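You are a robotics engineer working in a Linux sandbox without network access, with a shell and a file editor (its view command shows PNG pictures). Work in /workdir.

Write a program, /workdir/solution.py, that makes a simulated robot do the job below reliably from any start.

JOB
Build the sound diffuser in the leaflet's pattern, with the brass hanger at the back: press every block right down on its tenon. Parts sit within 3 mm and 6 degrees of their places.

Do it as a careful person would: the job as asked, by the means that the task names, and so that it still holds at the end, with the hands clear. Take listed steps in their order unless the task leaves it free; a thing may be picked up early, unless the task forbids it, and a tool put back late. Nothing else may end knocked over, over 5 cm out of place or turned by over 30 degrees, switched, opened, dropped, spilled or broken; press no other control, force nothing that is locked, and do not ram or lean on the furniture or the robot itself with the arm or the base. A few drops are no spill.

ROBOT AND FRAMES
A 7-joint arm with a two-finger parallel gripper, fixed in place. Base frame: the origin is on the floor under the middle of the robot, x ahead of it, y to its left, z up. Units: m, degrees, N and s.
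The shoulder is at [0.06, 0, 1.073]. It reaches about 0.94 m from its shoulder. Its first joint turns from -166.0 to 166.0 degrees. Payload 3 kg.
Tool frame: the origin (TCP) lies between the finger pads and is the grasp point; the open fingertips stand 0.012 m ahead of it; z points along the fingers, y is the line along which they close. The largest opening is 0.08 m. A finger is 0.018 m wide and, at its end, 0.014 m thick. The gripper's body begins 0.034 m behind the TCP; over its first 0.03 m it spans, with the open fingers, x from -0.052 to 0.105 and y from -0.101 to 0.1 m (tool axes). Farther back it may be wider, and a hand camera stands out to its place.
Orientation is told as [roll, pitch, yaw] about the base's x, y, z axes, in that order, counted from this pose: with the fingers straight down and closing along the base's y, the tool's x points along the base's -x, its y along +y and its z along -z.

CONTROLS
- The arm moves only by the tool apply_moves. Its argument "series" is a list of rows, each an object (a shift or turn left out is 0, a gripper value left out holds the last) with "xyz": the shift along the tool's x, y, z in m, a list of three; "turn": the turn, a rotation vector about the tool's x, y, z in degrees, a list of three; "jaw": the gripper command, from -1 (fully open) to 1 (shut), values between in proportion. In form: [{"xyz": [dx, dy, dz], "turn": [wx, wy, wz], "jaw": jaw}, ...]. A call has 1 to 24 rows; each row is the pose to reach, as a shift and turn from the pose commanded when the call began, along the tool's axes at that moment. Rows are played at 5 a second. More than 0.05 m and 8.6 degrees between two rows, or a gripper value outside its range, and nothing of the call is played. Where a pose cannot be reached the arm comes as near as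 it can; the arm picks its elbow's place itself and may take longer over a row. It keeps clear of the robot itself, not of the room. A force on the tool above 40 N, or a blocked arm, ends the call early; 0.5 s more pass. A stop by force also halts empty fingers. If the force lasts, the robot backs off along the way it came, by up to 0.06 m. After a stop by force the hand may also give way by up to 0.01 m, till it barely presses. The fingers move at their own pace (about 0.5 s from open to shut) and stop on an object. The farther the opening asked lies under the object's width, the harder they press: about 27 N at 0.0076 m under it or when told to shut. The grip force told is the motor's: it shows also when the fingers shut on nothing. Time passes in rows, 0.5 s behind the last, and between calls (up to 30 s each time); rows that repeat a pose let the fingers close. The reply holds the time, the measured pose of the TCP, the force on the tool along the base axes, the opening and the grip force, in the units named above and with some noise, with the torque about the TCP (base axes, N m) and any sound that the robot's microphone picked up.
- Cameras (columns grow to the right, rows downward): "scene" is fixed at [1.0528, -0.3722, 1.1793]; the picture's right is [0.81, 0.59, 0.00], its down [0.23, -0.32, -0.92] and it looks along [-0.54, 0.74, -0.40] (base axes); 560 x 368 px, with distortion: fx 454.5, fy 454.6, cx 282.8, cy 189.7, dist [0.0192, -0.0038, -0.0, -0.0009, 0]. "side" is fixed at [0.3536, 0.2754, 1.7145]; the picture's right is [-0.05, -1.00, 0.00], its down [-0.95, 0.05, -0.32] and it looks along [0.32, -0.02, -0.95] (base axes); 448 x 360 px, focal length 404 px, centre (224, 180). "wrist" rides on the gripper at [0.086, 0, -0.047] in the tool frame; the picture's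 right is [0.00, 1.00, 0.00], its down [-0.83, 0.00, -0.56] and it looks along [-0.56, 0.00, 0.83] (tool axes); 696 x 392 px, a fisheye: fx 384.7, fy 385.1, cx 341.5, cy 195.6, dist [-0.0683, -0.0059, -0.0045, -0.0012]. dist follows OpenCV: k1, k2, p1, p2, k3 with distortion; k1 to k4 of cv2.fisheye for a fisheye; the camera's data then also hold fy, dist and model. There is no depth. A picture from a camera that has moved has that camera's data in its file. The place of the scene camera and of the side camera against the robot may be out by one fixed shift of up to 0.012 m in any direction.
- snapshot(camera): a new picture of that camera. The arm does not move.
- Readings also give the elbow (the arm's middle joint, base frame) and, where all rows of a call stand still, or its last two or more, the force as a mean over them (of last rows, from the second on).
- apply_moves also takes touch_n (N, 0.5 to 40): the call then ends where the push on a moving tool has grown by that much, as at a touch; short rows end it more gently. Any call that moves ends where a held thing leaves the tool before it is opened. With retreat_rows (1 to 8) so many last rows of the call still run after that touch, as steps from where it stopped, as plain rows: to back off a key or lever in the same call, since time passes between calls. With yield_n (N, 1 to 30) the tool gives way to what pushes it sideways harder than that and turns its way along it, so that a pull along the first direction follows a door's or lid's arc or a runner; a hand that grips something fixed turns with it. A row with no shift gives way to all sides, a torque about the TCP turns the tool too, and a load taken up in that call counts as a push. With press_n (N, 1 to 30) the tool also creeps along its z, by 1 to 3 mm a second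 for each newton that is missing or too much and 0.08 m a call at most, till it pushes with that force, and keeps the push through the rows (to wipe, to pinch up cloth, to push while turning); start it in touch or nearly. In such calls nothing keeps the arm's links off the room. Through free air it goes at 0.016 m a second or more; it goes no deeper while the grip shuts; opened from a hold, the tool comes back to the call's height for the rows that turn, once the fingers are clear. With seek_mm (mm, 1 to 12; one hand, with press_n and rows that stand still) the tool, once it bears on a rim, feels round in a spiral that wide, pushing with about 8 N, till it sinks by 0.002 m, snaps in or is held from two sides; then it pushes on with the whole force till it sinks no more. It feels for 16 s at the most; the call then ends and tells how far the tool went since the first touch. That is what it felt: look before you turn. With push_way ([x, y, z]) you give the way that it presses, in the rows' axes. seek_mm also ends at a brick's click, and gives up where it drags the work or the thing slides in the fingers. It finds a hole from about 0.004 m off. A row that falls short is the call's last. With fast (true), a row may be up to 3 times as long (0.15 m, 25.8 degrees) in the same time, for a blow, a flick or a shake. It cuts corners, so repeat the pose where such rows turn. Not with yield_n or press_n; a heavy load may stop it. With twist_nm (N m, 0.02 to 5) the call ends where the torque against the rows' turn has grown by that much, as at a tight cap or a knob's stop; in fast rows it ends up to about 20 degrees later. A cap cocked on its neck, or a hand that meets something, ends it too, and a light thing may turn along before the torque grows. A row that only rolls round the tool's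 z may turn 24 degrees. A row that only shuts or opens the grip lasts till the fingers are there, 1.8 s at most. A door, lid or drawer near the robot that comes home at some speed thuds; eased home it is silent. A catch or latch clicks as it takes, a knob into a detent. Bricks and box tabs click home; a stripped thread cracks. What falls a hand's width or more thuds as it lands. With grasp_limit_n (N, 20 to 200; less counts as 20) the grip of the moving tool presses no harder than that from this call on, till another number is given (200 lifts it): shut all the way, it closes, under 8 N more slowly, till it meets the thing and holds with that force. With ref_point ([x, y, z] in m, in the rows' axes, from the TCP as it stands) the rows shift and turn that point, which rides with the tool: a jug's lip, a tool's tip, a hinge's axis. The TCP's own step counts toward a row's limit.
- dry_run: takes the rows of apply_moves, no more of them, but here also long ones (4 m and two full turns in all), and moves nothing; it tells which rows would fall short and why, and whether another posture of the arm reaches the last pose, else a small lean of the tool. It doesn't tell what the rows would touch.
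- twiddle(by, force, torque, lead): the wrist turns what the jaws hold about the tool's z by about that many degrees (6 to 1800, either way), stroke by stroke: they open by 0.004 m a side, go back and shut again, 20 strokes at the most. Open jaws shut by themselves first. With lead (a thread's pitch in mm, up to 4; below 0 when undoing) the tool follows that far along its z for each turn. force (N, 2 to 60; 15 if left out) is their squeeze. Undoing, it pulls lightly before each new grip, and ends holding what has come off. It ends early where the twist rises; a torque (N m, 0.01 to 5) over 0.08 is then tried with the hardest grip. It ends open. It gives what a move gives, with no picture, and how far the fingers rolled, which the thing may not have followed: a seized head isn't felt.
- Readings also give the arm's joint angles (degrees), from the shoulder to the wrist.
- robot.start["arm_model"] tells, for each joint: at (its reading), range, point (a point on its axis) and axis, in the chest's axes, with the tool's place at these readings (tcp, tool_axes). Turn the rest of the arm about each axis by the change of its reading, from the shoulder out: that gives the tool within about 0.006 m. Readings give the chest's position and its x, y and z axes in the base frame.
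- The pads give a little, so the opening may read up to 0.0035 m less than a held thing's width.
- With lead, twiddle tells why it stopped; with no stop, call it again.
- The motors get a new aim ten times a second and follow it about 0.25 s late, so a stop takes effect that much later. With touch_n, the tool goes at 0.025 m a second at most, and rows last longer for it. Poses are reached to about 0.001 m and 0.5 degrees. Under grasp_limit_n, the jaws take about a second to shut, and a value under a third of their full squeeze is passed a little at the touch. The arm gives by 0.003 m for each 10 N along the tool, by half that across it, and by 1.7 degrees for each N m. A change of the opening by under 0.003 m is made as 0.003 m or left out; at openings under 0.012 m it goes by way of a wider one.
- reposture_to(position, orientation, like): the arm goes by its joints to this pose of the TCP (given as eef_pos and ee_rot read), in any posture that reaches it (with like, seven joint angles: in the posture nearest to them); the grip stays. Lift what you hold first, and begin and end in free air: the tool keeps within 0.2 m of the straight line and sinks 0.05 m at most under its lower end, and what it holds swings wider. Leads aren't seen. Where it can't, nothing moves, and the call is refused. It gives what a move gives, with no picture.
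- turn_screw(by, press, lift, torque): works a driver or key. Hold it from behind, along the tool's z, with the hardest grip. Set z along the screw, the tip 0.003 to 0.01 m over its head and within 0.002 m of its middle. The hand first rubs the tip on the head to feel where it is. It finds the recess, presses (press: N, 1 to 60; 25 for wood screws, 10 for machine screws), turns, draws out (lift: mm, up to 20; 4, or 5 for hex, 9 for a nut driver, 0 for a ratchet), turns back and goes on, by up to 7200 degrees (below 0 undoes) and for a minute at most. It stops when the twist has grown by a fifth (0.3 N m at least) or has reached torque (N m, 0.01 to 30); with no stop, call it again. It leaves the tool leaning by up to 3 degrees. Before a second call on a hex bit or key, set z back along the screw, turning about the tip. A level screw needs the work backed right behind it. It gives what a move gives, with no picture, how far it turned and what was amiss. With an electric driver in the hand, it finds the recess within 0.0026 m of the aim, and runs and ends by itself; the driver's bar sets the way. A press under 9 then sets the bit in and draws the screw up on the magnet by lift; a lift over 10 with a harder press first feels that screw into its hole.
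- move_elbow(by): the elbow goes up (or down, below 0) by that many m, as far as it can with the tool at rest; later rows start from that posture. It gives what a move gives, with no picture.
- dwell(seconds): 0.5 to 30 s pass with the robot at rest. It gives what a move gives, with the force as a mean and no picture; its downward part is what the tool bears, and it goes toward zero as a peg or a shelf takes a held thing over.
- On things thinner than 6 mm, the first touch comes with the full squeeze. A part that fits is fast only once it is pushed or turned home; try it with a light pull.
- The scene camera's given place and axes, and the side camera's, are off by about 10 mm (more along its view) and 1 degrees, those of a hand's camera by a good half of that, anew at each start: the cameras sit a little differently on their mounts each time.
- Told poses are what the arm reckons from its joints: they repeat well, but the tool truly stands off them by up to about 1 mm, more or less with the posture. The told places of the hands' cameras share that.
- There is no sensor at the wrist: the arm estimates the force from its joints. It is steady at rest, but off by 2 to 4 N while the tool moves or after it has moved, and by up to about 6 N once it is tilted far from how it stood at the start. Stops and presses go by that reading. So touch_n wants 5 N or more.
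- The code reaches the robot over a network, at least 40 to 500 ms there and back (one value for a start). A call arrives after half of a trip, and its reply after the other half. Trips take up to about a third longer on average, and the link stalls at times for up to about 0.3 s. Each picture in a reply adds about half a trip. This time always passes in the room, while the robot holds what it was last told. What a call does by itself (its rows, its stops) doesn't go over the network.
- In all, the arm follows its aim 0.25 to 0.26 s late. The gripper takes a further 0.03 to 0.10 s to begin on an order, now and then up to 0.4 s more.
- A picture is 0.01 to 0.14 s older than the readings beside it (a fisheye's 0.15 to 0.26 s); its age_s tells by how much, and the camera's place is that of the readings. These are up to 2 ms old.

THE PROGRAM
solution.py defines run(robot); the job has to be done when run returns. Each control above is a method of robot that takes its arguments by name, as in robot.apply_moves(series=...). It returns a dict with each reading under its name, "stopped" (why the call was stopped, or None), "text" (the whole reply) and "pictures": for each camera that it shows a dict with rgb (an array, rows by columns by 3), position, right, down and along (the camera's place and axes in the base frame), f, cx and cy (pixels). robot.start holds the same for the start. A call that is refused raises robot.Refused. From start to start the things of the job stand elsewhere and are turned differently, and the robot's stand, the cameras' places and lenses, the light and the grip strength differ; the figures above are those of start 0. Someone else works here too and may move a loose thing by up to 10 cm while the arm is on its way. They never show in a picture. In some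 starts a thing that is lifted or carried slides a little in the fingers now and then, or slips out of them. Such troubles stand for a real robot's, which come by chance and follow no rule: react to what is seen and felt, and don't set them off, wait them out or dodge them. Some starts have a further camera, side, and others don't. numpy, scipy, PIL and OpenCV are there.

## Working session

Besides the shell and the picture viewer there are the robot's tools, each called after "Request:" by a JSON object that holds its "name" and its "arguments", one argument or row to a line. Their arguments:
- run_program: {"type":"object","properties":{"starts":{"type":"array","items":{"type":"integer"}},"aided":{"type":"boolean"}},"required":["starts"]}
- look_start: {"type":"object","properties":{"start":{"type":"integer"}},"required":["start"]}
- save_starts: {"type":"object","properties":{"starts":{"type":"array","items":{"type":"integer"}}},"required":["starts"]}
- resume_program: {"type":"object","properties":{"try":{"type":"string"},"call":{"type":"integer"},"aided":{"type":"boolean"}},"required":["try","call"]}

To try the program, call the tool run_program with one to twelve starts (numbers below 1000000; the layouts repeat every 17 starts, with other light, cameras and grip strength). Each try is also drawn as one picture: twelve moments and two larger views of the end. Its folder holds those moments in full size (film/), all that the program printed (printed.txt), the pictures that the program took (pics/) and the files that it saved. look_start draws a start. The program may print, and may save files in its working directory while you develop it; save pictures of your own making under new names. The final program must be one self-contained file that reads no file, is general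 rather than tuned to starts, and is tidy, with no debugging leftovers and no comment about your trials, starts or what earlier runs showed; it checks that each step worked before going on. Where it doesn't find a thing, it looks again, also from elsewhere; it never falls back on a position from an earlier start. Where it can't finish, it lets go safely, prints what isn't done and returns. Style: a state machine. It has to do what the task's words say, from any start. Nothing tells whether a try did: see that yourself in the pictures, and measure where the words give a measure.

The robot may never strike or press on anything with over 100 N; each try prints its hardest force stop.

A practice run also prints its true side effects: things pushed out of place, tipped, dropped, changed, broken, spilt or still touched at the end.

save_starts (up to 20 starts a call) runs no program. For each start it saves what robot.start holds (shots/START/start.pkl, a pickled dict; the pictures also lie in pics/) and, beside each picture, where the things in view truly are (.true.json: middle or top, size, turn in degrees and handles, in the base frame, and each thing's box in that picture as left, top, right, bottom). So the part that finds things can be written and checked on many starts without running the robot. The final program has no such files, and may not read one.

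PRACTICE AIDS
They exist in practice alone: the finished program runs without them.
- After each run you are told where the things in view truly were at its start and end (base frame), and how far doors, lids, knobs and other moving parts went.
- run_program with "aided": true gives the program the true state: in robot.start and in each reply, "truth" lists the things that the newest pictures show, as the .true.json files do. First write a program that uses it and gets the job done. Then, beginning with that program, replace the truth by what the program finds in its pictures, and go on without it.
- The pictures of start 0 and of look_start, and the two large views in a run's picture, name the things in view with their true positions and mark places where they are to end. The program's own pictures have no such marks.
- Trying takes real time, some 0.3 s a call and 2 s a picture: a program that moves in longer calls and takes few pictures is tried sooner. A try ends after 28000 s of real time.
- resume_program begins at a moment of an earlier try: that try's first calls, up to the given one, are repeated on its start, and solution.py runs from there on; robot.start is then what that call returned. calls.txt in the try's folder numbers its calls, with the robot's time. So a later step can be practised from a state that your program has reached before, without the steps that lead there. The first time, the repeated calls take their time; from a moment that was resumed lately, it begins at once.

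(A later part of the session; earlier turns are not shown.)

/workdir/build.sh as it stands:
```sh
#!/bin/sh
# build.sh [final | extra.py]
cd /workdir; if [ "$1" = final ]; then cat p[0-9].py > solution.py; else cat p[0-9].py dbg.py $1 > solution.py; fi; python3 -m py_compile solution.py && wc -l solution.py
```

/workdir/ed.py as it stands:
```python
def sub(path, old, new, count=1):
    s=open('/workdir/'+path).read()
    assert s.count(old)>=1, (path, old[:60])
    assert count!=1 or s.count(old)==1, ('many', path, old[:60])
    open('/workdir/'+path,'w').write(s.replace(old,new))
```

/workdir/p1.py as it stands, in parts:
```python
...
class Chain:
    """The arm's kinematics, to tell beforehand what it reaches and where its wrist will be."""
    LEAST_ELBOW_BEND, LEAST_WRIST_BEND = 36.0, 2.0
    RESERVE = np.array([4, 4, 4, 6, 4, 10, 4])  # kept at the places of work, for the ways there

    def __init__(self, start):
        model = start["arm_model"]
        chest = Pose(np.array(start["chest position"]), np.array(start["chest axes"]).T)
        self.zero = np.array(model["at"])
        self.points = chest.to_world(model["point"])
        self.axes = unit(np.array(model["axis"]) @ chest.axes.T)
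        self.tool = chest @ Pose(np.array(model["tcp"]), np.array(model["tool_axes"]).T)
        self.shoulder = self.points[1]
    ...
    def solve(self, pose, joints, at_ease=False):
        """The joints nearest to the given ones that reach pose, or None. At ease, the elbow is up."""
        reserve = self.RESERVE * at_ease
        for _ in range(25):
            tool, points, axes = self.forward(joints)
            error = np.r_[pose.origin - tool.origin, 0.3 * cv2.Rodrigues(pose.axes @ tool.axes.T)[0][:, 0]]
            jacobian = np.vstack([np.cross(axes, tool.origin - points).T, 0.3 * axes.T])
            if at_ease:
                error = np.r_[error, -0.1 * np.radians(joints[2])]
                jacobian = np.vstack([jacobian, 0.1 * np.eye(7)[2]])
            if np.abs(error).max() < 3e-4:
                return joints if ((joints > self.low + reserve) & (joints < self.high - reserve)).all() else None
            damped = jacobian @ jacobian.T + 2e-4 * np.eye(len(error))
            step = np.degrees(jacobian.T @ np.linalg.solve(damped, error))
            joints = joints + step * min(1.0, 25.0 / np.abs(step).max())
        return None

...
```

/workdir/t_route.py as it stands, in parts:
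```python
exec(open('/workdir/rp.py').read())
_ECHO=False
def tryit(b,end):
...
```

```bash
cd /workdir && cat p2.py p3.py
```

```text
# ---------------------------------------------------------------------------------------------
# Pictures, and fitting boxes to them
# ---------------------------------------------------------------------------------------------

@dataclass
class Camera:
    """What is learnt about the hand camera: its true place in its told frame, and its colour cast."""
    mount: Pose = field(default_factory=lambda: Pose(np.zeros(3), np.eye(3)))
    cast: np.ndarray = field(default_factory=lambda: np.zeros(3))


class View:
    """One picture of the hand camera."""
    WIDEST_RAY = np.radians(57)

    def __init__(self, picture, camera, tool, opening):
        self.camera = camera
        self.image = cv2.GaussianBlur(picture["rgb"].astype(np.float32), (0, 0), 0.7)
        self.size = np.array(self.image.shape[1::-1])
        self.told = Pose(tool.to_world(CAMERA_PLACE), np.array([picture["right"], picture["down"], picture["along"]]).T)
        self.focal = np.array([picture["f"], picture["fy"]])
        self.centre = np.array([picture["cx"], picture["cy"]])
        self.distortion = np.r_[picture["dist"][::-1], 1.0]
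        self.tool = tool
        self.hand = finger_boxes(tool, opening)

    @property
    def eye(self):
        return self.told @ self.camera.mount

    def project(self, points):
        local = self.eye.to_local(points)
        radius = np.hypot(local[..., 0], local[..., 1]) + 1e-12
        angle = np.minimum(np.arctan2(radius, local[..., 2]), 1.3)
        scale = angle * np.polyval(self.distortion, angle ** 2) / radius
        return local[..., :2] * scale[..., None] * self.focal + self.centre

    def rays(self, pixels):
        """The unit directions in which these pixels look."""
        flat = (pixels - self.centre) / self.focal
        radius = np.linalg.norm(flat, axis=-1, keepdims=True) + 1e-12
        angles = np.linspace(0, 1.3, 400)
        angle = np.interp(radius, angles * np.polyval(self.distortion, angles ** 2), angles)
        return np.concatenate([flat / radius * np.sin(angle), np.cos(angle)], -1) @ self.eye.axes.T

    def all_rays(self):
        """The rays of all pixels, in the picture's shape."""
        return self.rays(np.dstack(np.meshgrid(*map(np.arange, self.size))))

    def depths(self, rays, boxes=(), margin=0.0):
        """How far each ray gets till it meets a finger or one of the boxes; 0 outside the lens's field."""
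        eye, flat = self.eye, rays.reshape(-1, 3)
        depths = np.where(flat @ eye.axes[:, 2] > np.cos(self.WIDEST_RAY), 9.0, 0.0)
        hiding = [(box, 0.002) for box in self.hand] + [(box, margin) for box in boxes]
        places = np.array([box.origin for box, _ in hiding]) - eye.origin
        axes = np.array([box.axes for box, _ in hiding])
        halves = np.array([box.half + grown for box, grown in hiding])
        near_miss = (places ** 2).sum(1) - (flat @ places.T) ** 2 < (halves ** 2).sum(1)
        ray, box = np.nonzero(near_miss & (depths[:, None] > 0))
        middle = np.einsum("bi,bij->bj", places, axes)[box]
        local = np.einsum("bi,bij->bj", flat[ray], axes[box]) + 1e-12
        low, high = (middle - halves[box]) / local, (middle + halves[box]) / local
        near, far = np.minimum(low, high).max(-1), np.maximum(low, high).min(-1)
        met = (near < far) & (near > 0)
        np.minimum.at(depths, ray[met], near[met])
        return depths.reshape(rays.shape[:-1])

    def sees(self, points, boxes=(), margin=0.0):
        """Which points lie in the picture and are hidden neither by the fingers nor by the boxes."""
        pixels, rays = self.project(points), points - self.eye.origin
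        seen = ((pixels > 3) & (pixels < self.size - 4)).all(-1)
        seen[seen] = self.depths(unit(rays[seen]), boxes, margin) > 0.985 * np.linalg.norm(rays[seen], axis=-1)
        return seen

    def sample(self, pixels, image=None):
        """The picture's values at pixels of any shape."""
        image = self.image if image is None else image
        flat = pixels.reshape(-1, 2).astype(np.float32)
        padded = np.pad(flat, ((0, 512 - len(flat) % 512), (0, 0))).reshape(-1, 512, 2)
        values = cv2.remap(image, padded, None, cv2.INTER_LINEAR, borderMode=cv2.BORDER_REPLICATE)
        return values.reshape((-1,) + image.shape[2:])[:len(flat)].reshape(pixels.shape[:-1] + image.shape[2:])

    def tints(self, points):
        """The colours at these points, against that of the base once it is known."""
        return tint(self.sample(self.project(points))) - self.camera.cast


def tint(rgb):
    """Colours as redness, blueness and lightness, all on a log scale."""
    logs = np.log(rgb + 4.0)
    return np.stack([logs[..., 0] - logs[..., 1], logs[..., 2] - logs[..., 1], logs.mean(-1)], -1)


def looks_like(tints, name):
    """Which of the tints are nearer to this material's than to any other's."""
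    middles, spreads = np.array(list(TINTS.values()), np.float32).transpose(1, 0, 2)
    distances = (((tints[..., None, :] - middles) / spreads) ** 2).sum(-1)
    index = list(TINTS).index(name)
    return ((distances + 2 * np.log(spreads).sum(-1)).argmin(-1) == index) & (distances[..., index] < 25)


class Edges:
    """Points on a model's edges in one view, each with the picture's contrast along a line across it."""
    STEP = 0.5

    def __init__(self, view, points, directions, reach):
        self.view, self.points = view, points
        self.pixels = view.project(points)
        along = unit(view.project(points + 1e-4 * directions) - self.pixels)
        self.normals = along[:, ::-1] * [-1, 1]
        count = int(np.ceil(reach / self.STEP))
        self.offsets = np.arange(-count, count + 1) * self.STEP
        across = np.arange(-count - 2, count + 3) * self.STEP
        lines = self.pixels[:, None] + self.normals[:, None] * across[:, None]
        profile = view.sample(lines[:, :, None] + along[:, None, None] * np.array([-2.0, 0, 2.0])[:, None]).mean(2)
        jump = profile[:, 4:] - profile[:, :-4]
        grey = jump.mean(-1, keepdims=True)
        self.slope = np.sqrt(grey[..., 0] ** 2 + 3 * ((jump - grey) ** 2).sum(-1))
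        self.contrast = self.slope / ((profile[:, 4:] + profile[:, :-4]).mean(-1) / 2 + 25)

    def motion(self, pivot):
        """How each point moves across its edge, in pixels, per metre and degree of the model's motion."""
        nudged = self.view.project(self.points[:, None] + 1e-5 * np.eye(3)) - self.pixels[:, None]
        shift = (nudged * self.normals[:, None]).sum(-1) / 1e-5
        return np.hstack([shift, np.radians(np.cross(self.points - pivot, shift))])

    def nearest(self, spread):
        """For each point the offset of the likeliest edge nearby, and that edge's contrast."""
        middle = self.slope[:, 1:-1]
        peaks = (middle >= self.slope[:, :-2]) & (middle > self.slope[:, 2:])
        merit = peaks * np.sqrt(self.contrast[:, 1:-1]) * np.exp(-0.5 * (self.offsets[1:-1] / spread) ** 2)
        rows, best = np.arange(len(merit)), merit.argmax(1) + 1
        before, at, after = (self.slope[rows, best + k] for k in (-1, 0, 1))
        between = np.clip(0.5 * (before - after) / np.minimum(before - 2 * at + after, -1e-6), -0.5, 0.5)
        return self.offsets[best] + between * self.STEP, self.contrast[rows, best] * (merit.max(1) > 0)


def clarity(contrast):
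    """How surely a contrast is an edge, from 0 to 1."""
    return contrast ** 2 / (contrast ** 2 + 0.07 ** 2)


def box_edges(box, view, count, bevel=0.0):
    """Points on the box's edges that face the view, their directions, and which are on its outline."""
    eye = box.to_local(view.eye.origin)
    spots = (np.arange(count) + 0.5) / count * 1.8 - 0.9
    points, directions, outline = [], [], []
    for a, b, c in ((0, 1, 2), (1, 2, 0), (2, 0, 1)):
        for side_b, side_c in itertools.product((-1, 1), repeat=2):
            facing = np.array([side_b * eye[b] - box.half[b], side_c * eye[c] - box.half[c]]) / np.linalg.norm(eye)
            if facing.max() > 0 and not 0 < facing.min() < 0.1:
                edge = np.empty((count, 3))
                edge[:, a] = spots * box.half[a]
                edge[:, b], edge[:, c] = side_b * (box.half[b] - bevel), side_c * (box.half[c] - bevel)
                points.append(edge)
                directions += [box.axes[:, a]] * count
                outline += [facing.min() <= 0] * count
    return box.to_world(np.vstack(points)), np.array(directions), np.array(outline)


def fit(model, edges_of, views, freedom, search=True):
    """Moves a model onto the pictures' edges.

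    edges_of(model, view) gives the visible edge points, their directions and their weights.
    freedom is a matrix whose columns are the shifts and turns by which the model may be off.
    """
    def measure(reach):
        found = [(view,) + edges_of(model, view) for view in views]
        found = [(Edges(view, points, directions, reach), weights)
                 for view, points, directions, weights in found if len(points)]
        if not found:
            return None
        return ([edges for edges, _ in found], np.concatenate([weights for _, weights in found]),
                np.vstack([edges.motion(model.origin) for edges, _ in found]) @ freedom)

    def shifted(amounts):
        change = freedom @ amounts
        return model.moved(change[:3], change[3:])

    total = np.zeros(freedom.shape[1])
    measured = measure(2.0) if search else None
    if measured:
        edges, weights, motion = measure(min(40.0, 3 + np.percentile(np.abs(measured[2]).sum(1), 80)))
        total = best_alignment(np.vstack([clarity(e.contrast) for e in edges]) * weights[:, None], motion)
        model = shifted(total)
    for spread in (2.0, 1.2, 0.8):
        measured = measure(2 * spread + 1)
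        if not measured:
            break
        edges, weights, motion = measured
        offsets, contrast = np.hstack([e.nearest(spread) for e in edges])
        step = np.zeros_like(total)
        for _ in range(4):
            trust = weights * clarity(contrast) / (1 + ((offsets - motion @ step) / (0.6 * spread)) ** 2)
            weighted = motion.T * trust
            step = np.linalg.solve(weighted @ motion + 4 * np.eye(len(total)), weighted @ offsets - total)
        total, model = total + step, shifted(step)
    return model


def best_alignment(merit, motion):
    """The motion, each part between -1 and 1, that brings the most points onto edges."""
    generator = np.random.default_rng(0)
    rows, middle = np.arange(len(merit)), merit.shape[1] // 2
    leaders = np.zeros((1, motion.shape[1]))
    for span, blur, keep in ((1.0, 0.12, 8), (0.3, 0.06, 4), (0.12, 0.03, 1)):
        soft = cv2.GaussianBlur(merit.astype(np.float32), (0, 1), max(1.0, blur * middle))
        soft[:, [0, -1]] = 0
        tries = np.repeat(leaders, 1200 // len(leaders), 0)
        tries = np.vstack([leaders, tries + generator.uniform(-span, span, tries.shape)])
        columns = np.clip(np.rint(tries @ motion.T / Edges.STEP).astype(int) + middle, 0, 2 * middle)
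        leaders = tries[np.argsort(-soft[rows, columns].sum(1))[:keep]]
    return leaders[0]


def support(model, edges_of, views):
    """The share of a model's visible edge points that lie on an edge, and how many are visible."""
    met = total = 0.0
    for view in views:
        points, directions, weights = edges_of(model, view)
        if len(points):
            offsets, contrast = Edges(view, points, directions, 3.0).nearest(1.5)
            met += weights @ (clarity(contrast) * np.exp(-(offsets / 1.7) ** 4))
            total += weights.sum()
    return met / max(total, 1e-6), total


def freedom_of(x=0.0, y=0.0, z=0.0, roll=0.0, pitch=0.0, yaw=0.0, axes=np.eye(3), lever=np.zeros(3)):
    """The freedom matrix for shifts along and turns about some axes; lever runs from the pivot to the model."""
    amounts = np.array([x, y, z, roll, pitch, yaw])
    matrix = np.kron(np.eye(2), axes)
    matrix[:3, 3:] = np.radians(np.cross(axes.T, lever).T)
    return (matrix * amounts)[:, amounts > 0]


def plan_points(frame, us, vs, height=0.0):
    """A level grid of points in a frame, with rows along v and columns along u."""
    return frame.to_world(np.stack(np.broadcast_arrays(us[None], vs[:, None], height), -1))

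# ---------------------------------------------------------------------------------------------
# The base. Its frame lies in the middle of its top: u to the right, v towards the hanger.
# ---------------------------------------------------------------------------------------------

def base_box(base):
    return box_between((-BASE_WIDTH / 2, -BASE_WIDTH / 2, -BASE_THICKNESS), (BASE_WIDTH / 2, BASE_WIDTH / 2, 0), base)


def cell_pose(base, cell):
    """The foot of a tenon. Rows count from the hanger, columns from the left."""
    row, column = np.array(cell) - (GRID - 1) / 2
    return base @ Pose(np.array([column * PITCH, -row * PITCH, 0.0]), np.eye(3))


def rim_edges(base, view, boxes=()):
    """The base's top edges where they stand clear against the mat, or its own side."""
    eye = base.to_local(view.eye.origin)
    spots = np.linspace(-0.96, 0.96, 25) * BASE_WIDTH / 2
    points, directions, weights = [], [], []
    for heading in (0, 90, 180, 270):
        out, along = towards(heading), towards(heading + 90)
        facing = (eye @ out - BASE_WIDTH / 2) / eye[2]
        if not 0 < facing < 0.2:
            points.append(out * BASE_WIDTH / 2 + spots[:, None] * along - UP * 2 * BEVEL)
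            directions += [base.axes @ along] * len(spots)
            weights += [1.0 if facing <= 0 else 0.25] * len(spots)
    points = base.to_world(np.vstack(points))
    seen = view.sees(points, boxes, 0.002)
    return points[seen], np.array(directions)[seen], np.array(weights)[seen]


def bare_edges(base, view):
    """The edges of the empty base: its rim, and the far top edges of its tenons."""
    middles = lattice(*[(np.arange(GRID) - (GRID - 1) / 2) * PITCH] * 2, [TENON_HEIGHT])
    spots = np.array([[-0.25], [0], [0.25]]) * TENON_WIDTH
    found = [rim_edges(base, view)]
    for heading in (0, 90, 180, 270):
        out, along = towards(heading), towards(heading + 90)
        far = middles[(base.to_local(view.eye.origin) - middles) @ out < 0]
        points = base.to_world(far[:, None] + out * (TENON_WIDTH / 2 - 2 * BEVEL) + spots * along).reshape(-1, 3)
        points = points[view.sees(points)]
        found.append((points, np.tile(base.axes @ along, (len(points), 1)), np.full(len(points), 0.5)))
    return tuple(np.concatenate(part) for part in zip(*found))


def align_base(base, view):
    """The empty base as one view shows it, given roughly where it is; None if the view doesn't bear it out."""
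    ray = unit(view.eye.origin - base.origin)
    fits = [fit(base.moved(ray * nearer), bare_edges, [view], freedom_of(0.010, 0.010, 0.012, yaw=4))
            for nearer in (0, -0.022, 0.022)]
    shares, counts = np.array([support(fitted, bare_edges, [view]) for fitted in fits]).T
    best = np.argmax(shares * counts / (counts + 10))
    return fits[best] if shares[best] > 0.55 and counts[best] > 30 else None


def spot_base(view):
    """Looks for a wooden square on green with a brass tab at one side. Gives its frame or None."""
    cell = 0.004
    span = np.arange(-0.5, 0.5, cell)
    offsets = np.arange(-34, 35) * cell
    eye = view.eye
    wood_redness = np.percentile(tint(view.image)[..., 0] - view.camera.cast[0], 65)
    best_score, best = 0.0, None
    for height in BENCH_HEIGHTS:
        aim = eye.origin + eye.axes[:, 2] * (height - eye.origin[2]) / eye.axes[2, 2]
        points = plan_points(Pose(aim, np.eye(3)), span, span)
        seen, redness = view.sees(points), view.tints(points)[..., 0] - wood_redness
        wood, green = np.float32(seen & (redness > -0.16)), np.float32(seen & (redness < -0.24))
        for heading in range(0, 90, 5):
            c, s = towards(heading)[:2]
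            ring = np.maximum(np.abs(c * offsets + s * offsets[:, None]), np.abs(c * offsets[:, None] - s * offsets))
            ring -= BASE_WIDTH / 2
            inside, outside = np.float32(ring < 0) * (1 + 4 * (ring > -0.012)), np.float32((ring > 0.002) & (ring < 0.018))
            score = cv2.filter2D(wood, -1, inside / inside.sum()) * cv2.filter2D(green, -1, outside / outside.sum())
            if score.max() > best_score:
                best_score = score.max()
                best = Pose(points.reshape(-1, 3)[score.argmax()], turn(UP * heading))
    base = best_score > 0.4 and align_base(best, view)
    if not base:
        return None
    sides = [base.moved(rotation=UP * heading) for heading in (0, 90, 180, 270)]
    tab = lattice((-0.014, -0.009, 0.009, 0.014), BASE_WIDTH / 2 + np.array([0.010, 0.014, 0.018]), [-0.014])
    yellowness = [-np.percentile(view.tints(side.to_world(tab))[:, 1], 30) for side in sides]
    order = np.argsort(yellowness)
    return sides[order[-1]] if yellowness[order[-1]] - yellowness[order[-2]] > 0.2 else None


def calibrate(camera, base, views):
    """Finds the camera's true place on the hand, and its colour cast, together with the base's pose.

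    Gives the base, or None where the views don't agree on it.
    """
    def unpack(x):
        camera.mount = Pose(x[:3] / 1000, turn(x[3:6]))
        return base.moved(x[6:9] / 1000, UP * x[9])

    x = np.zeros(10)
    settled = [align_base(unpack(x), view) for view in views]
    for spread in (1.5, 1.5, 1.0):
        matches = []
        for view, seen_as in zip(views, settled):
            share, count = support(seen_as, rim_edges, [view]) if seen_as else (0, 0)
            if share > 0.5 and count > 20:
                points, directions, weights = rim_edges(seen_as, view)
                edges = Edges(view, points, directions, 4.0)
                offsets, contrast = edges.nearest(spread)
                matches.append((view, seen_as.to_local(points), edges.pixels + edges.normals * offsets[:, None],
                                edges.normals * np.sqrt(weights * clarity(contrast))[:, None]))
        if len(matches) < 3:
            return None

        def misses(x):
            frame = unpack(x)
            found = [((view.project(frame.to_world(points)) - pixels) * normals).sum(1)
                     for view, points, pixels, normals in matches]
            return np.concatenate(found + [x[:3] / 10, x[3:6]])

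        result = least_squares(misses, x, loss="soft_l1", f_scale=0.4)
        x = result.x
        settled = [unpack(x)] * len(views)
    board = settled[0].to_world(lattice(*[np.linspace(-0.44, 0.44, 15) * BASE_WIDTH] * 2, [0]))
    camera.cast = camera.cast + np.median(np.vstack([view.tints(board)[view.sees(board)] for view in views]), 0)
    return settled[0] if np.percentile(np.abs(result.fun), 70) < 0.6 else None
```

```bash
cd /workdir && cat p4.py p5.py; cat rp.py
```

```text
# ---------------------------------------------------------------------------------------------
# The blocks
# ---------------------------------------------------------------------------------------------

def outline_of(others, count=9):
    """Gives the edges_of function for a block among other boxes."""
    def edges_of(block, view):
        points, directions, outline = box_edges(block, view, count, BEVEL)
        seen = view.sees(points, others, 0.001)
        return points[seen], directions[seen], np.where(outline, 1.0, 0.6)[seen]
    return edges_of


def facing_points(box, view, count=4):
    """Points spread over the box's faces that look towards the view."""
    eye = box.to_local(view.eye.origin)
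    spots = lattice(*[np.linspace(-0.75, 0.75, count)] * 2)
    faces = [np.insert(spots, k, np.sign(eye[k]), 1) for k in range(3)
             if abs(eye[k]) - box.half[k] > 0.2 * np.linalg.norm(eye)]
    return box.to_world(np.vstack(faces + [np.empty((0, 3))]) * box.half)


def colour_share(block, views, others):
    """The share of the block's visible face points that show its colour, and how many are visible."""
    met = total = 0
    for view in views:
        points = facing_points(block, view)
        points = points[view.sees(points, others, 0.002)]
        met += looks_like(view.tints(points), block.colour).sum()
        total += len(points)
    return met / max(total, 1), total


def evidence(block, views, others):
    """How well the pictures bear a block out, from 0 to 1."""
    edges, count = support(block, outline_of(others), views)
    return edges * colour_share(block, views, others)[0] ** 2 * count / (count + 6)


def directed_edges(rgb):
    """Each pixel's edge as a complex number: its clarity, at twice the angle of its normal."""
    slope = (cv2.Sobel(rgb, -1, 1, 0) + 1j * cv2.Sobel(rgb, -1, 0, 1)) / (4 * rgb.mean(-1, keepdims=True) + 100)
    doubled = (slope ** 2).mean(-1)
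    return doubled / (np.abs(doubled) + 0.1 ** 2)


def level_picture(views, points, others):
    """What the views agree on at a level grid of points: each colour's share, and directed edges."""
    count = np.full(points.shape[:2], 0.7, np.float32)
    shares = {colour: np.zeros_like(count) for colour in HEIGHTS}
    edges = np.zeros(count.shape, np.complex64)
    for view in views:
        seen = cv2.erode(np.uint8(view.sees(points, others, 0.001)), None) > 0
        rgb = view.sample(view.project(points))
        tints = tint(rgb[seen]) - view.camera.cast
        for colour, share in shares.items():
            share[seen] += looks_like(tints, colour)
        edges += seen * directed_edges(rgb)
        count += seen
    return {colour: share / count for colour, share in shares.items()}, edges / count


def propose_level(views, base, colours, others):
    """Rough poses, the likeliest first, of blocks that stand or lie on the mat or the table."""
    cell = 0.003
    us, vs = (np.arange(low, high, cell) for low, high in WORK_AREA)
    offsets = np.arange(-21, 22) * cell
    lying = turn([0, 90, 0])
    pictures, found = {}, []
    for colour, rest in itertools.product(colours, (np.eye(3), lying)):
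        half = np.abs(rest @ Block.of(colour, np.zeros(3), rest).half)
        level = round(2 * half[2] - BASE_THICKNESS - MAT_THICKNESS / 4, 3)
        points = plan_points(base, us, vs, level)
        if level not in pictures:
            pictures[level] = level_picture(views, points, others)
        shares, edges = pictures[level]
        headings = np.arange(0, 180 if rest is lying else 90, 7.5)
        scores = []
        for heading in headings:
            c, s = towards(heading)[:2]
            out = np.abs([c * offsets + s * offsets[:, None], c * offsets[:, None] - s * offsets]) - half[:2, None, None]
            sides = np.float32(np.exp(-(out / cell) ** 2) * (out[::-1] < -cell))
            inside = np.float32(out.max(0) < -cell)
            across = np.real(edges * np.exp(-2j * np.radians(heading))).astype(np.float32)
            first, second = (cv2.filter2D(np.maximum(sign * across, 0), -1, side / side.sum())
                             for sign, side in zip((1, -1), sides))
            scores.append(np.sqrt(np.abs(first * second)) * cv2.filter2D(shares[colour], -1, inside / inside.sum()))
        best, choice = np.max(scores, 0), np.argmax(scores, 0)
        for index in zip(*np.nonzero((best == cv2.dilate(best, np.ones((9, 9)))) & (best > 0.08))):
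            axes = base.axes @ turn(UP * headings[choice[index]]) @ rest
            found.append((best[index], Block.of(colour, points[index] - UP * half[2], axes)))
    return [block for _, block in sorted(found, key=lambda entry: -entry[0])]


class Clues:
    """Where one view shows a colour, and edges of it, that the known things don't account for."""
    SIDES = np.array([np.insert(signs, k, 0) for k in range(3) for signs in lattice((-1, 1), (-1, 1))])
    WIRES = SIDES[:, None] + (SIDES == 0)[:, None] * np.array([[-0.8], [-0.27], [0.27], [0.8]])

    def __init__(self, view, colour, ground, others):
        self.view = view
        alike = [box for box in others if getattr(box, "colour", None) == colour] + [ground.table] * (colour == "cream")
        rays = view.all_rays()[::2, ::2]
        depths = view.depths(rays, others, 0.001)
        beyond = ground.edge_distance(view.eye.origin + rays * depths[..., None]) < 0.005
        expected = cv2.dilate(np.uint8(beyond | (view.depths(rays, alike, 0.001) <= depths)), None)
        depths[[0, -1]] = depths[:, [0, -1]] = 0
        depths, expected = (cv2.resize(np.float32(part), view.size, interpolation=cv2.INTER_NEAREST)
                            for part in (depths, expected))
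        shown = cv2.dilate(np.uint8(looks_like(tint(view.image) - view.camera.cast, colour)), np.ones((5, 5)))
        edges = directed_edges(view.image) * shown
        maps = np.float32(np.dstack([np.where(shown, 1 - 0.9 * expected, -1.5), edges.real, edges.imag]))
        self.maps = np.dstack([cv2.GaussianBlur(maps, (0, 0), 1.6), depths])

    def at(self, points):
        """The points' pixels, and the vote for the colour and the edge at each. Hidden points have neither."""
        pixels = self.view.project(points)
        values = self.view.sample(pixels, self.maps)
        values *= (values[..., 3] > np.linalg.norm(points - self.view.eye.origin, axis=-1) - 0.006)[..., None]
        return pixels, values[..., 0], values[..., 1] + 1j * values[..., 2]

    def merit(self, half, origins, axes):
        """How well a box, in each of many poses, keeps within the colour and follows its edges."""
        points = (self.WIRES * half).reshape(-1, 3) @ axes.swapaxes(1, 2) + origins[:, None]
        pixels, votes, edges = self.at(points.reshape((-1,) + self.WIRES.shape))
        eye = np.einsum("mi,mij->mj", self.view.eye.origin - origins, axes)
        facing = (eye[:, None] * self.SIDES > half).any(-1)
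        along = (pixels[:, :, -1] - pixels[:, :, 0]) @ [1, 1j] + 1e-9
        followed = np.maximum(-np.real(edges * (along.conj() / along)[..., None]), 0) * facing[..., None]
        return (votes + 10 * followed).mean((1, 2))


def poses_near(place, colour, clues):
    """A few different poses near a place in which a block would fit the clues best."""
    generator = np.random.default_rng(len(clues))
    half = Block.of(colour, place, np.eye(3)).half
    clues = sorted(clues, key=lambda clue: -abs(clue.at(place[None])[1][0]))[:7]
    origins = place + generator.normal(0, 0.012, (4000, 3))
    axes = Rotation.from_quat(generator.normal(size=(4000, 4))).as_matrix()
    merits = sum(clue.merit(half, origins, axes) for clue in clues)
    for keep, tries, shift in ((300, 12, 0.007), (200, 16, 0.005), (120, 24, 0.003), (60, 40, 0.0015)):
        best = np.repeat(np.argsort(-merits)[:keep], tries)
        noise = generator.normal(0, shift, (2, len(best), 3))
        noise[:, ::tries] = 0
        origins, axes = origins[best] + noise[0], Rotation.from_rotvec(noise[1] / 0.04).as_matrix() @ axes[best]
        merits = sum(clue.merit(half, origins, axes) for clue in clues)
        best = np.arange(keep) * tries + merits.reshape(keep, tries).argmax(1)
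        origins, axes, merits = origins[best], axes[best], merits[best]
    found = []
    for k in np.argsort(-merits):
        block = Block.of(colour, origins[k], axes[k])
        if not any(other.contains(block.corners(), 0.004).all() for other in found):
            found.append(block)
    return found[:6]


def propose_awry(views, colour, ground, others):
    """Rough poses of blocks that may rest anyhow, at the places where the most views show the colour."""
    clues = [Clues(view, colour, ground, others) for view in views]
    ranges = [np.arange(low, high, 0.009) for low, high in WORK_AREA + ((-BASE_THICKNESS, 0.13),)]
    points = ground.frame.to_world(lattice(*ranges))
    votes = np.maximum(sum(clue.at(points)[1] for clue in clues), 0) * np.where(ground.edge_distance(points), 1, 0.5)
    votes = gaussian_filter(votes.reshape([len(part) for part in ranges]), 1.5, mode="constant").ravel()
    found = []
    for _ in range(3):
        place = points[votes.argmax()]
        votes[np.linalg.norm(points - place, axis=1) < 0.05] = 0
        found += poses_near(place, colour, clues)
    return found


def settle(block, views, others, shift=0.004, angle=5.0):
    """Fits a block to the views in all six ways."""
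    return fit(block, outline_of(others), views, freedom_of(shift, shift, shift, angle, angle, angle))


def find_blocks(views, base, ground, known, fixtures):
    """The blocks that the views show besides the known ones, up to the kit's number of each colour.

    Those that don't rest level are found only once the ground is known.
    """
    found = []

    def lacking(colour):
        return sum(block.colour == colour for block in known + found) < GRID

    def is_new(block):
        return lacking(block.colour) and gaps([block], known + found + fixtures).min() > -0.006

    for needed in (0.55, 0.45, 0.35):
        colours = list(filter(lacking, HEIGHTS))
        others = known + found + fixtures
        level = propose_level(views, base, colours, others)
        candidates = []
        for colour in colours:
            proposals = [block for block in level if block.colour == colour and is_new(block)][:8]
            for block in proposals + (propose_awry(views, colour, ground, others) if ground else []):
                block = settle(block, views, others)
                candidates.append((evidence(block, views, others), block))
        for score, block in sorted(candidates, key=lambda entry: -entry[0]):
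            if score > needed and is_new(block):
                found.append(block)
    for block in found:
        others = [other for other in known + found + fixtures if other is not block]
        rivals = [block.axes] + [np.roll(block.axes, k, 1) for k in (1, 2) if block.colour == "teal"]
        rivals = [settle(replace(block, axes=axes), views, others, 0.005, 3.0) for axes in rivals]
        block.move_to(max(rivals, key=lambda rival: evidence(rival, views, others)))
        block.axes = block.axes @ turn([180 * (block.axes[2, 2] < 0), 0, 0])
    return found


def mortise_mark(block, end, views, others):
    """How sharply an end face darkens across the mortise's edges; None if no view shows it well."""
    span = np.arange(-16, 17) * 0.001
    points = plan_points(block, span, span, end * block.half[2])
    sights = [(view.eye.origin - points[16, 16], view) for view in views]
    facing = [(unit(sight) @ block.axes[:, 2] * end, np.linalg.norm(sight), view) for sight, view in sights]
    facing = [(cosine, view) for cosine, distance, view in facing
              if cosine > 0.45 and distance < 0.6 * cosine and view.sees(points, others, 0.001).all()]
    if not facing:
        return None
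    lightness = np.float32(max(facing, key=lambda entry: entry[0])[1].tints(points)[..., 2])
    beyond = np.abs(span) - MORTISE_WIDTH / 2
    step = np.outer(np.sign(beyond) * (np.abs(np.abs(beyond) - 0.0015) < 0.001), beyond < -0.0015)
    steps = [cv2.filter2D(lightness, -1, kernel / (step > 0).sum())[13:20, 13:20] for kernel in (step, step.T)]
    return np.min(steps, 0).max()


def read_ends(block, views, others):
    """Finds out, if the views show it, which end has the mortise. Tells whether the block was turned round."""
    marks = {end: mortise_mark(block, end, views, others) for end in (-1, 1)}
    tops = {-end if mark > 0.11 else end for end, mark in marks.items() if mark is not None and not 0.06 < mark <= 0.11}
    block.ends_known |= len(tops) == 1
    if tops == {-1}:
        block.axes = block.axes @ turn([180, 0, 0])
    return tops == {-1}


def fit_in_hand(held, view, others):
    """Where the held block sits in the tool frame, given where it last sat; None if it isn't seen there."""
    def refitted(slide_x, slide_z, pitch):
        block = held.carried_by(view.tool @ Pose(np.array([slide_x, 0, slide_z]), turn([0, pitch, 0])))
        freedom = freedom_of(0.004, 0.001, 0.005, 0.7, 6.0, 0.7, view.tool.axes, block.origin - view.tool.origin)
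        block = fit(block, outline_of(others, 16), [view], freedom)
        share, count = support(block, outline_of(others, 16), [view])
        return share * count / (count + 10) - 3 * np.hypot(slide_x, slide_z) - abs(pitch) / 400, block

    slides = np.arange(0, 0.036, 0.007)
    for starts in (np.outer(-slides, view.tool.axes[2, [0, 2]].tolist() + [0]),
                   lattice(slides[:5] - 0.014, slides - 0.007, (0, -10, 10, -20, 20, -32, 32))):
        score, block = max((refitted(*start) for start in starts), key=lambda entry: entry[0])
        if score > 0.55:
            break
    return block.carried_by(view.tool.inverse()) if score > 0.3 else None


# ---------------------------------------------------------------------------------------------
# The leaflet and the bench
# ---------------------------------------------------------------------------------------------

def mean_picture(views, points, others):
    """The median tint that the views show at a grid of points; nan where fewer than two see it."""
    tints = np.array([np.where(view.sees(points, others, 0.004)[..., None], view.tints(points), np.nan)
                      for view in views])
    count = np.isfinite(tints[..., :1]).sum(0)
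    middle = np.take_along_axis(np.sort(tints, 0), (count // 2)[None], 0)[0]
    return np.where(count >= 2, middle, np.nan)


def print_detail(view):
    """The picture's light and dark marks where they lie on paper, and 0 elsewhere."""
    tints = tint(view.image) - view.camera.cast
    clear = view.sees(view.eye.origin + view.all_rays(), view.hand, 0.006)
    paper = cv2.morphologyEx(np.uint8(looks_like(tints, "paper")), cv2.MORPH_OPEN, np.ones((5, 5)))
    paper = cv2.morphologyEx(paper, cv2.MORPH_CLOSE, np.ones((75, 75))) * clear
    fine, coarse = (cv2.GaussianBlur(tints[..., 2], (0, 0), blur) for blur in (2.5, 10))
    return np.float32((fine - coarse) * paper)


def find_leaflet(views, base):
    """The leaflet with its stand, as a box whose y runs up the card and whose z faces the reader, or None.

    The card lies in that plane behind the base on which the views' prints agree.
    """
    details = sorted(((view, print_detail(view)) for view in views), key=lambda entry: -np.abs(entry[1]).sum())[:5]

    def plane(x):
        return base @ Pose(np.array([0, x[0] / 1000, -BASE_THICKNESS - MAT_THICKNESS]),
                           turn(UP * x[1]) @ turn([x[2], 0, 0]))

    def discord(x, step):
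        points = plan_points(plane(x), np.arange(-0.3, 0.3, step), np.arange(0.005, 0.18, step))
        marks = np.array([view.sample(view.project(points), detail) for view, detail in details])
        energy = (marks ** 2).sum(0)
        return (energy - marks.sum(0) ** 2).sum() / ((energy * ((marks != 0).sum(0) - 1)).sum() + 0.001 / step ** 2)

    rough = min(lattice(range(120, 300, 7), range(-20, 21, 4), range(40, 81, 8)), key=lambda x: discord(x, 0.013))
    fine = minimize(discord, rough, (0.005,), "Nelder-Mead",
                    options={"initial_simplex": rough + 4 * np.eye(4, 3), "xatol": 0.1})
    if fine.fun > -0.6:
        return None
    card, xs = plane(fine.x), np.arange(-0.5, 0.5, 0.004)
    paper = looks_like(mean_picture(views, plan_points(card, xs, np.arange(0.004, 0.1, 0.004)), []), "paper")
    xs = xs[paper.mean(0) > 0.5]
    if len(xs) < 2:
        return None
    return box_between((xs[0] - 0.005, -0.01, -0.15), (xs[-1] + 0.005, 0.75 * np.ptp(xs), 0.003), card)


def read_pattern(views, leaflet, others):
    """The colour of each cell in the leaflet's square picture of the finished diffuser, or None."""
    step = 0.0015
    half_x, half_y, half_z = leaflet.half
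    tints = mean_picture(views, plan_points(leaflet, np.arange(-half_x, half_x, step),
                                            np.arange(half_y, -half_y, -step), half_z - 0.003), others)
    paper = looks_like(tints, "paper")
    coloured = np.uint8(np.isfinite(tints[..., 0]) & ~paper)
    solid = cv2.morphologyEx(cv2.morphologyEx(coloured, cv2.MORPH_OPEN, np.ones((3, 3))), cv2.MORPH_CLOSE, np.ones((3, 3)))
    solid = cv2.morphologyEx(solid, cv2.MORPH_OPEN, np.ones((17, 17)))
    for left, top, width, height, area in cv2.connectedComponentsWithStats(solid)[2][1:]:
        if area < 0.9 * width * height or abs(width - height) > 0.12 * width:
            continue
        pattern = {}
        for cell in itertools.product(range(GRID), repeat=2):
            middle = [top, left] + (0.5 + (np.array(cell) - (GRID - 1) / 2) * PITCH / BASE_WIDTH) * [height, width]
            row, column = middle.astype(int)
            patch = tints[row - 2:row + 3, column - 2:column + 3]
            pattern.update({cell: colour for colour in HEIGHTS if looks_like(patch, colour).mean() > 0.7})
        tab_on_top = coloured[top - 3, left + width // 2 - 3:left + width // 2 + 4].mean() > 0.5
        if tab_on_top and all(list(pattern.values()).count(colour) == GRID for colour in HEIGHTS):
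            return pattern
    return None


class Ground:
    """The mat, and the bare table around it, where a block can be put down."""
    CELL = 0.004

    def __init__(self, views, base, others):
        self.frame = base
        self.us, self.vs = (np.arange(low, high, self.CELL) for low, high in WORK_AREA)
        points = plan_points(base, self.us, self.vs, -BASE_THICKNESS)
        green = np.uint8(looks_like(mean_picture(views, points, others), "mat"))
        green = cv2.morphologyEx(green, cv2.MORPH_OPEN, np.ones((3, 3))) > 0
        middle, size, heading = cv2.minAreaRect(np.float32(points[green][:, :2]))
        self.mat_top = points[0, 0, 2]
        self.table_top = self.mat_top - MAT_THICKNESS
        self.mat = Box(np.r_[middle, self.table_top], turn(UP * heading), np.r_[np.array(size) / 2, MAT_THICKNESS])
        self.table = Box(np.r_[middle, self.table_top - 0.05], base.axes, np.array([1.0, 1.0, 0.05]))
        tints = mean_picture(views, points - UP * MAT_THICKNESS, others)
        wood, on_mat = looks_like(tints, "cream"), self.mat.contains(points, 0.012)
        lit = wood & (tints[..., 2] > np.median(tints[wood][:, 2]) - 0.22)
        parts = cv2.connectedComponents(cv2.morphologyEx(np.uint8(lit | on_mat), cv2.MORPH_OPEN, np.ones((7, 7))))[1]
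        outline = cv2.convexHull(cv2.findNonZero(np.uint8(parts == np.median(parts[on_mat]))))
        table = cv2.fillConvexPoly(np.zeros(parts.shape, np.uint8), outline, 1)
        firm = cv2.morphologyEx(table * (wood | on_mat | np.isnan(tints[..., 0])), cv2.MORPH_CLOSE, np.ones((3, 3)))
        self.to_edge = cv2.distanceTransform(np.pad(firm, 1), cv2.DIST_L2, 3)[1:-1, 1:-1] * self.CELL

    def edge_distance(self, points):
        """How far the points lie inside the firm and bare ground."""
        u, v, _ = np.moveaxis(self.frame.to_local(points), -1, 0)
        return self.to_edge[np.searchsorted(self.vs[:-1], v), np.searchsorted(self.us[:-1], u)]

    def rest(self, block):
        """The level block set down at its place, or None where it wouldn't stand firm."""
        corners = block.corners()
        if self.edge_distance(corners).min() < 0.016:
            return None
        block = block.raised(self.mat_top + block.rise() - block.origin[2])
        if (np.abs(self.mat.to_local(corners))[:, :2] < self.mat.half[:2] - 0.002).all():
            return block
        block = block.raised(-MAT_THICKNESS)
        return block if gaps([block], [self.mat])[0, 0] > 0.007 else None
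# offline replay: exec this; b = thaw('008_start0', call, 'state')
exec(open('/workdir/dev.py').read())
exec(compile(open('/workdir/dbg.py').read(),'/workdir/dbg.py','exec'),globals())
_ECHO=True
class Diverged(BaseException): pass
class Replay:
    class Refused(Exception): pass
    def __init__(s,run,n=0,strict=True): s.start,s.rec=load(run); s.i=n; s.strict=strict
    def __getattr__(s,name):
        if name.startswith('_'): raise AttributeError(name)
        def call(**kw):
            if s.i>=min(len(s.rec),int(os.environ.get("UPTO",10**6))): raise Diverged('end')
            n,k,r=s.rec[s.i]
            if n!=name or s.strict and 'series' in kw and (np.abs(np.array(kw['series'][-1]['xyz'])-k['series'][-1]['xyz']).max()>.003): raise Diverged(f'call {s.i+1}: {name} vs {n}')
            s.i+=1; return reply(r)
        return call
def reply(r):
    r=dict(r)
    if r.get('pictures'): r['pictures']={k:dict(p,rgb=cv2.imdecode(p['rgb'],1)) for k,p in r['pictures'].items()}
    return r
_RUNS={}
def rundir(run): return glob.glob(f'/workdir/runs/{run}*')[0]
def load(run):
    if run not in _RUNS: _RUNS[run]=pickle.load(open(rundir(run)+'/rec.pkl','rb'))
    return _RUNS[run]
def states(run): return pickle.load(open(rundir(run)+'/states.pkl','rb'))
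def thaw(run,call,state,strict=True):
    "the builder at the start of that state, the last one begun at or before call"
    n,name,data=[s for s in states(run) if s[0]<=call and s[1]==state][-1]
    rec=Recorder(Replay(run,n,strict)); rec.n=n
    return unfreeze(data,rec)
def step(b,state):
    try: return getattr(b,state)()
    except Diverged as e: print('diverged',e)
def pose_of(r): return Pose(np.array(r['eef_pos']),Rotation.from_euler('xyz',r['ee_rot'],degrees=True).as_matrix()@FINGERS_DOWN)
def view_at(run,call,camera):
    rec=load(run)[1]; r=next(x[2] for x in rec[call-1::-1] if x[0]!='snapshot')
    return View(reply(rec[call-1][2])['pictures']['wrist'],camera,pose_of(r),r['gripper_width'])
def snaps(run,a=0,b=10**6): return [i for i,x in enumerate(load(run)[1],1) if x[0]=='snapshot' and a<i<=b]
```

```bash
cd /workdir && export OMP_NUM_THREADS=1 && python3 - <<'E'
from ed import sub
sub('p1.py','''    LEAST_ELBOW_BEND, LEAST_WRIST_BEND = 36.0, 2.0
    RESERVE = np.array([4, 4, 4, 6, 4, 10, 4])  # kept at the places of work, for the ways there
''','''    LEAST_ELBOW_BEND, LEAST_WRIST_BEND = 36.0, -15.0
    # What is kept off the joints' lower and upper limits at the places of work, for the ways there.
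    RESERVE = np.array([[4, 4, 4, 6, 4, 27, 4], [4, 4, 4, 6, 4, 10, 4]])
''')
sub('p1.py','''        reserve = self.RESERVE * at_ease
''','''        low, high = self.low + self.RESERVE[0] * at_ease, self.high - self.RESERVE[1] * at_ease
''')
sub('p1.py','''((joints > self.low + reserve) & (joints < self.high - reserve)).all()''','''((joints > low) & (joints < high)).all()''')
E
sed -i 's/^_ECHO=False/_ECHO=False\ndef fix(b): b.chain.low[5]=Chain.LEAST_WRIST_BEND; return b/; s/b=thaw(\(.017[^)]*\))/b=fix(thaw(\1))/' t_route.py; python3 t_route.py
```

```text
((25, np.float64(0.025348970071629926), np.float64(1.0181470848594132), np.float64(0.03002542069040326), array([0.2479, 0.2479, 0.2436, 0.2392, 0.2349, 0.2305, 0.2261, 0.2218, 0.2174, 0.213 , 0.2087, 0.2043, 0.2   , 0.1956, 0.1912, 0.1869, 0.1825, 0.1781, 0.1738, 0.1694,
       0.1651, 0.1607, 0.1563, 0.152 , 0.152 , 0.152 ])), 0.025818586349487305)
((26, np.float64(0.030000000000000027), np.float64(6.833107818376161), np.float64(0.01832818170080848), array([0.0318, 0.0318, 0.0314, 0.0309, 0.0405, 0.0401, 0.0396, 0.0392, 0.0387, 0.0383, 0.0379, 0.0374, 0.037 , 0.0366, 0.0466, 0.0461, 0.0635, 0.0695, 0.0691, 0.0687,
       0.0748, 0.0744, 0.0615, 0.0522, 0.0522, 0.0222, 0.0222])), 0.15987181663513184)
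(<Purpose.PARK: 3>, np.float64(3.12), 'black')
```

```bash
cd /workdir && ./build.sh && grep -c INJECT solution.py; mkdir -p bak3 && cp p?.py bak3/
```

```text
1981 solution.py
0
```

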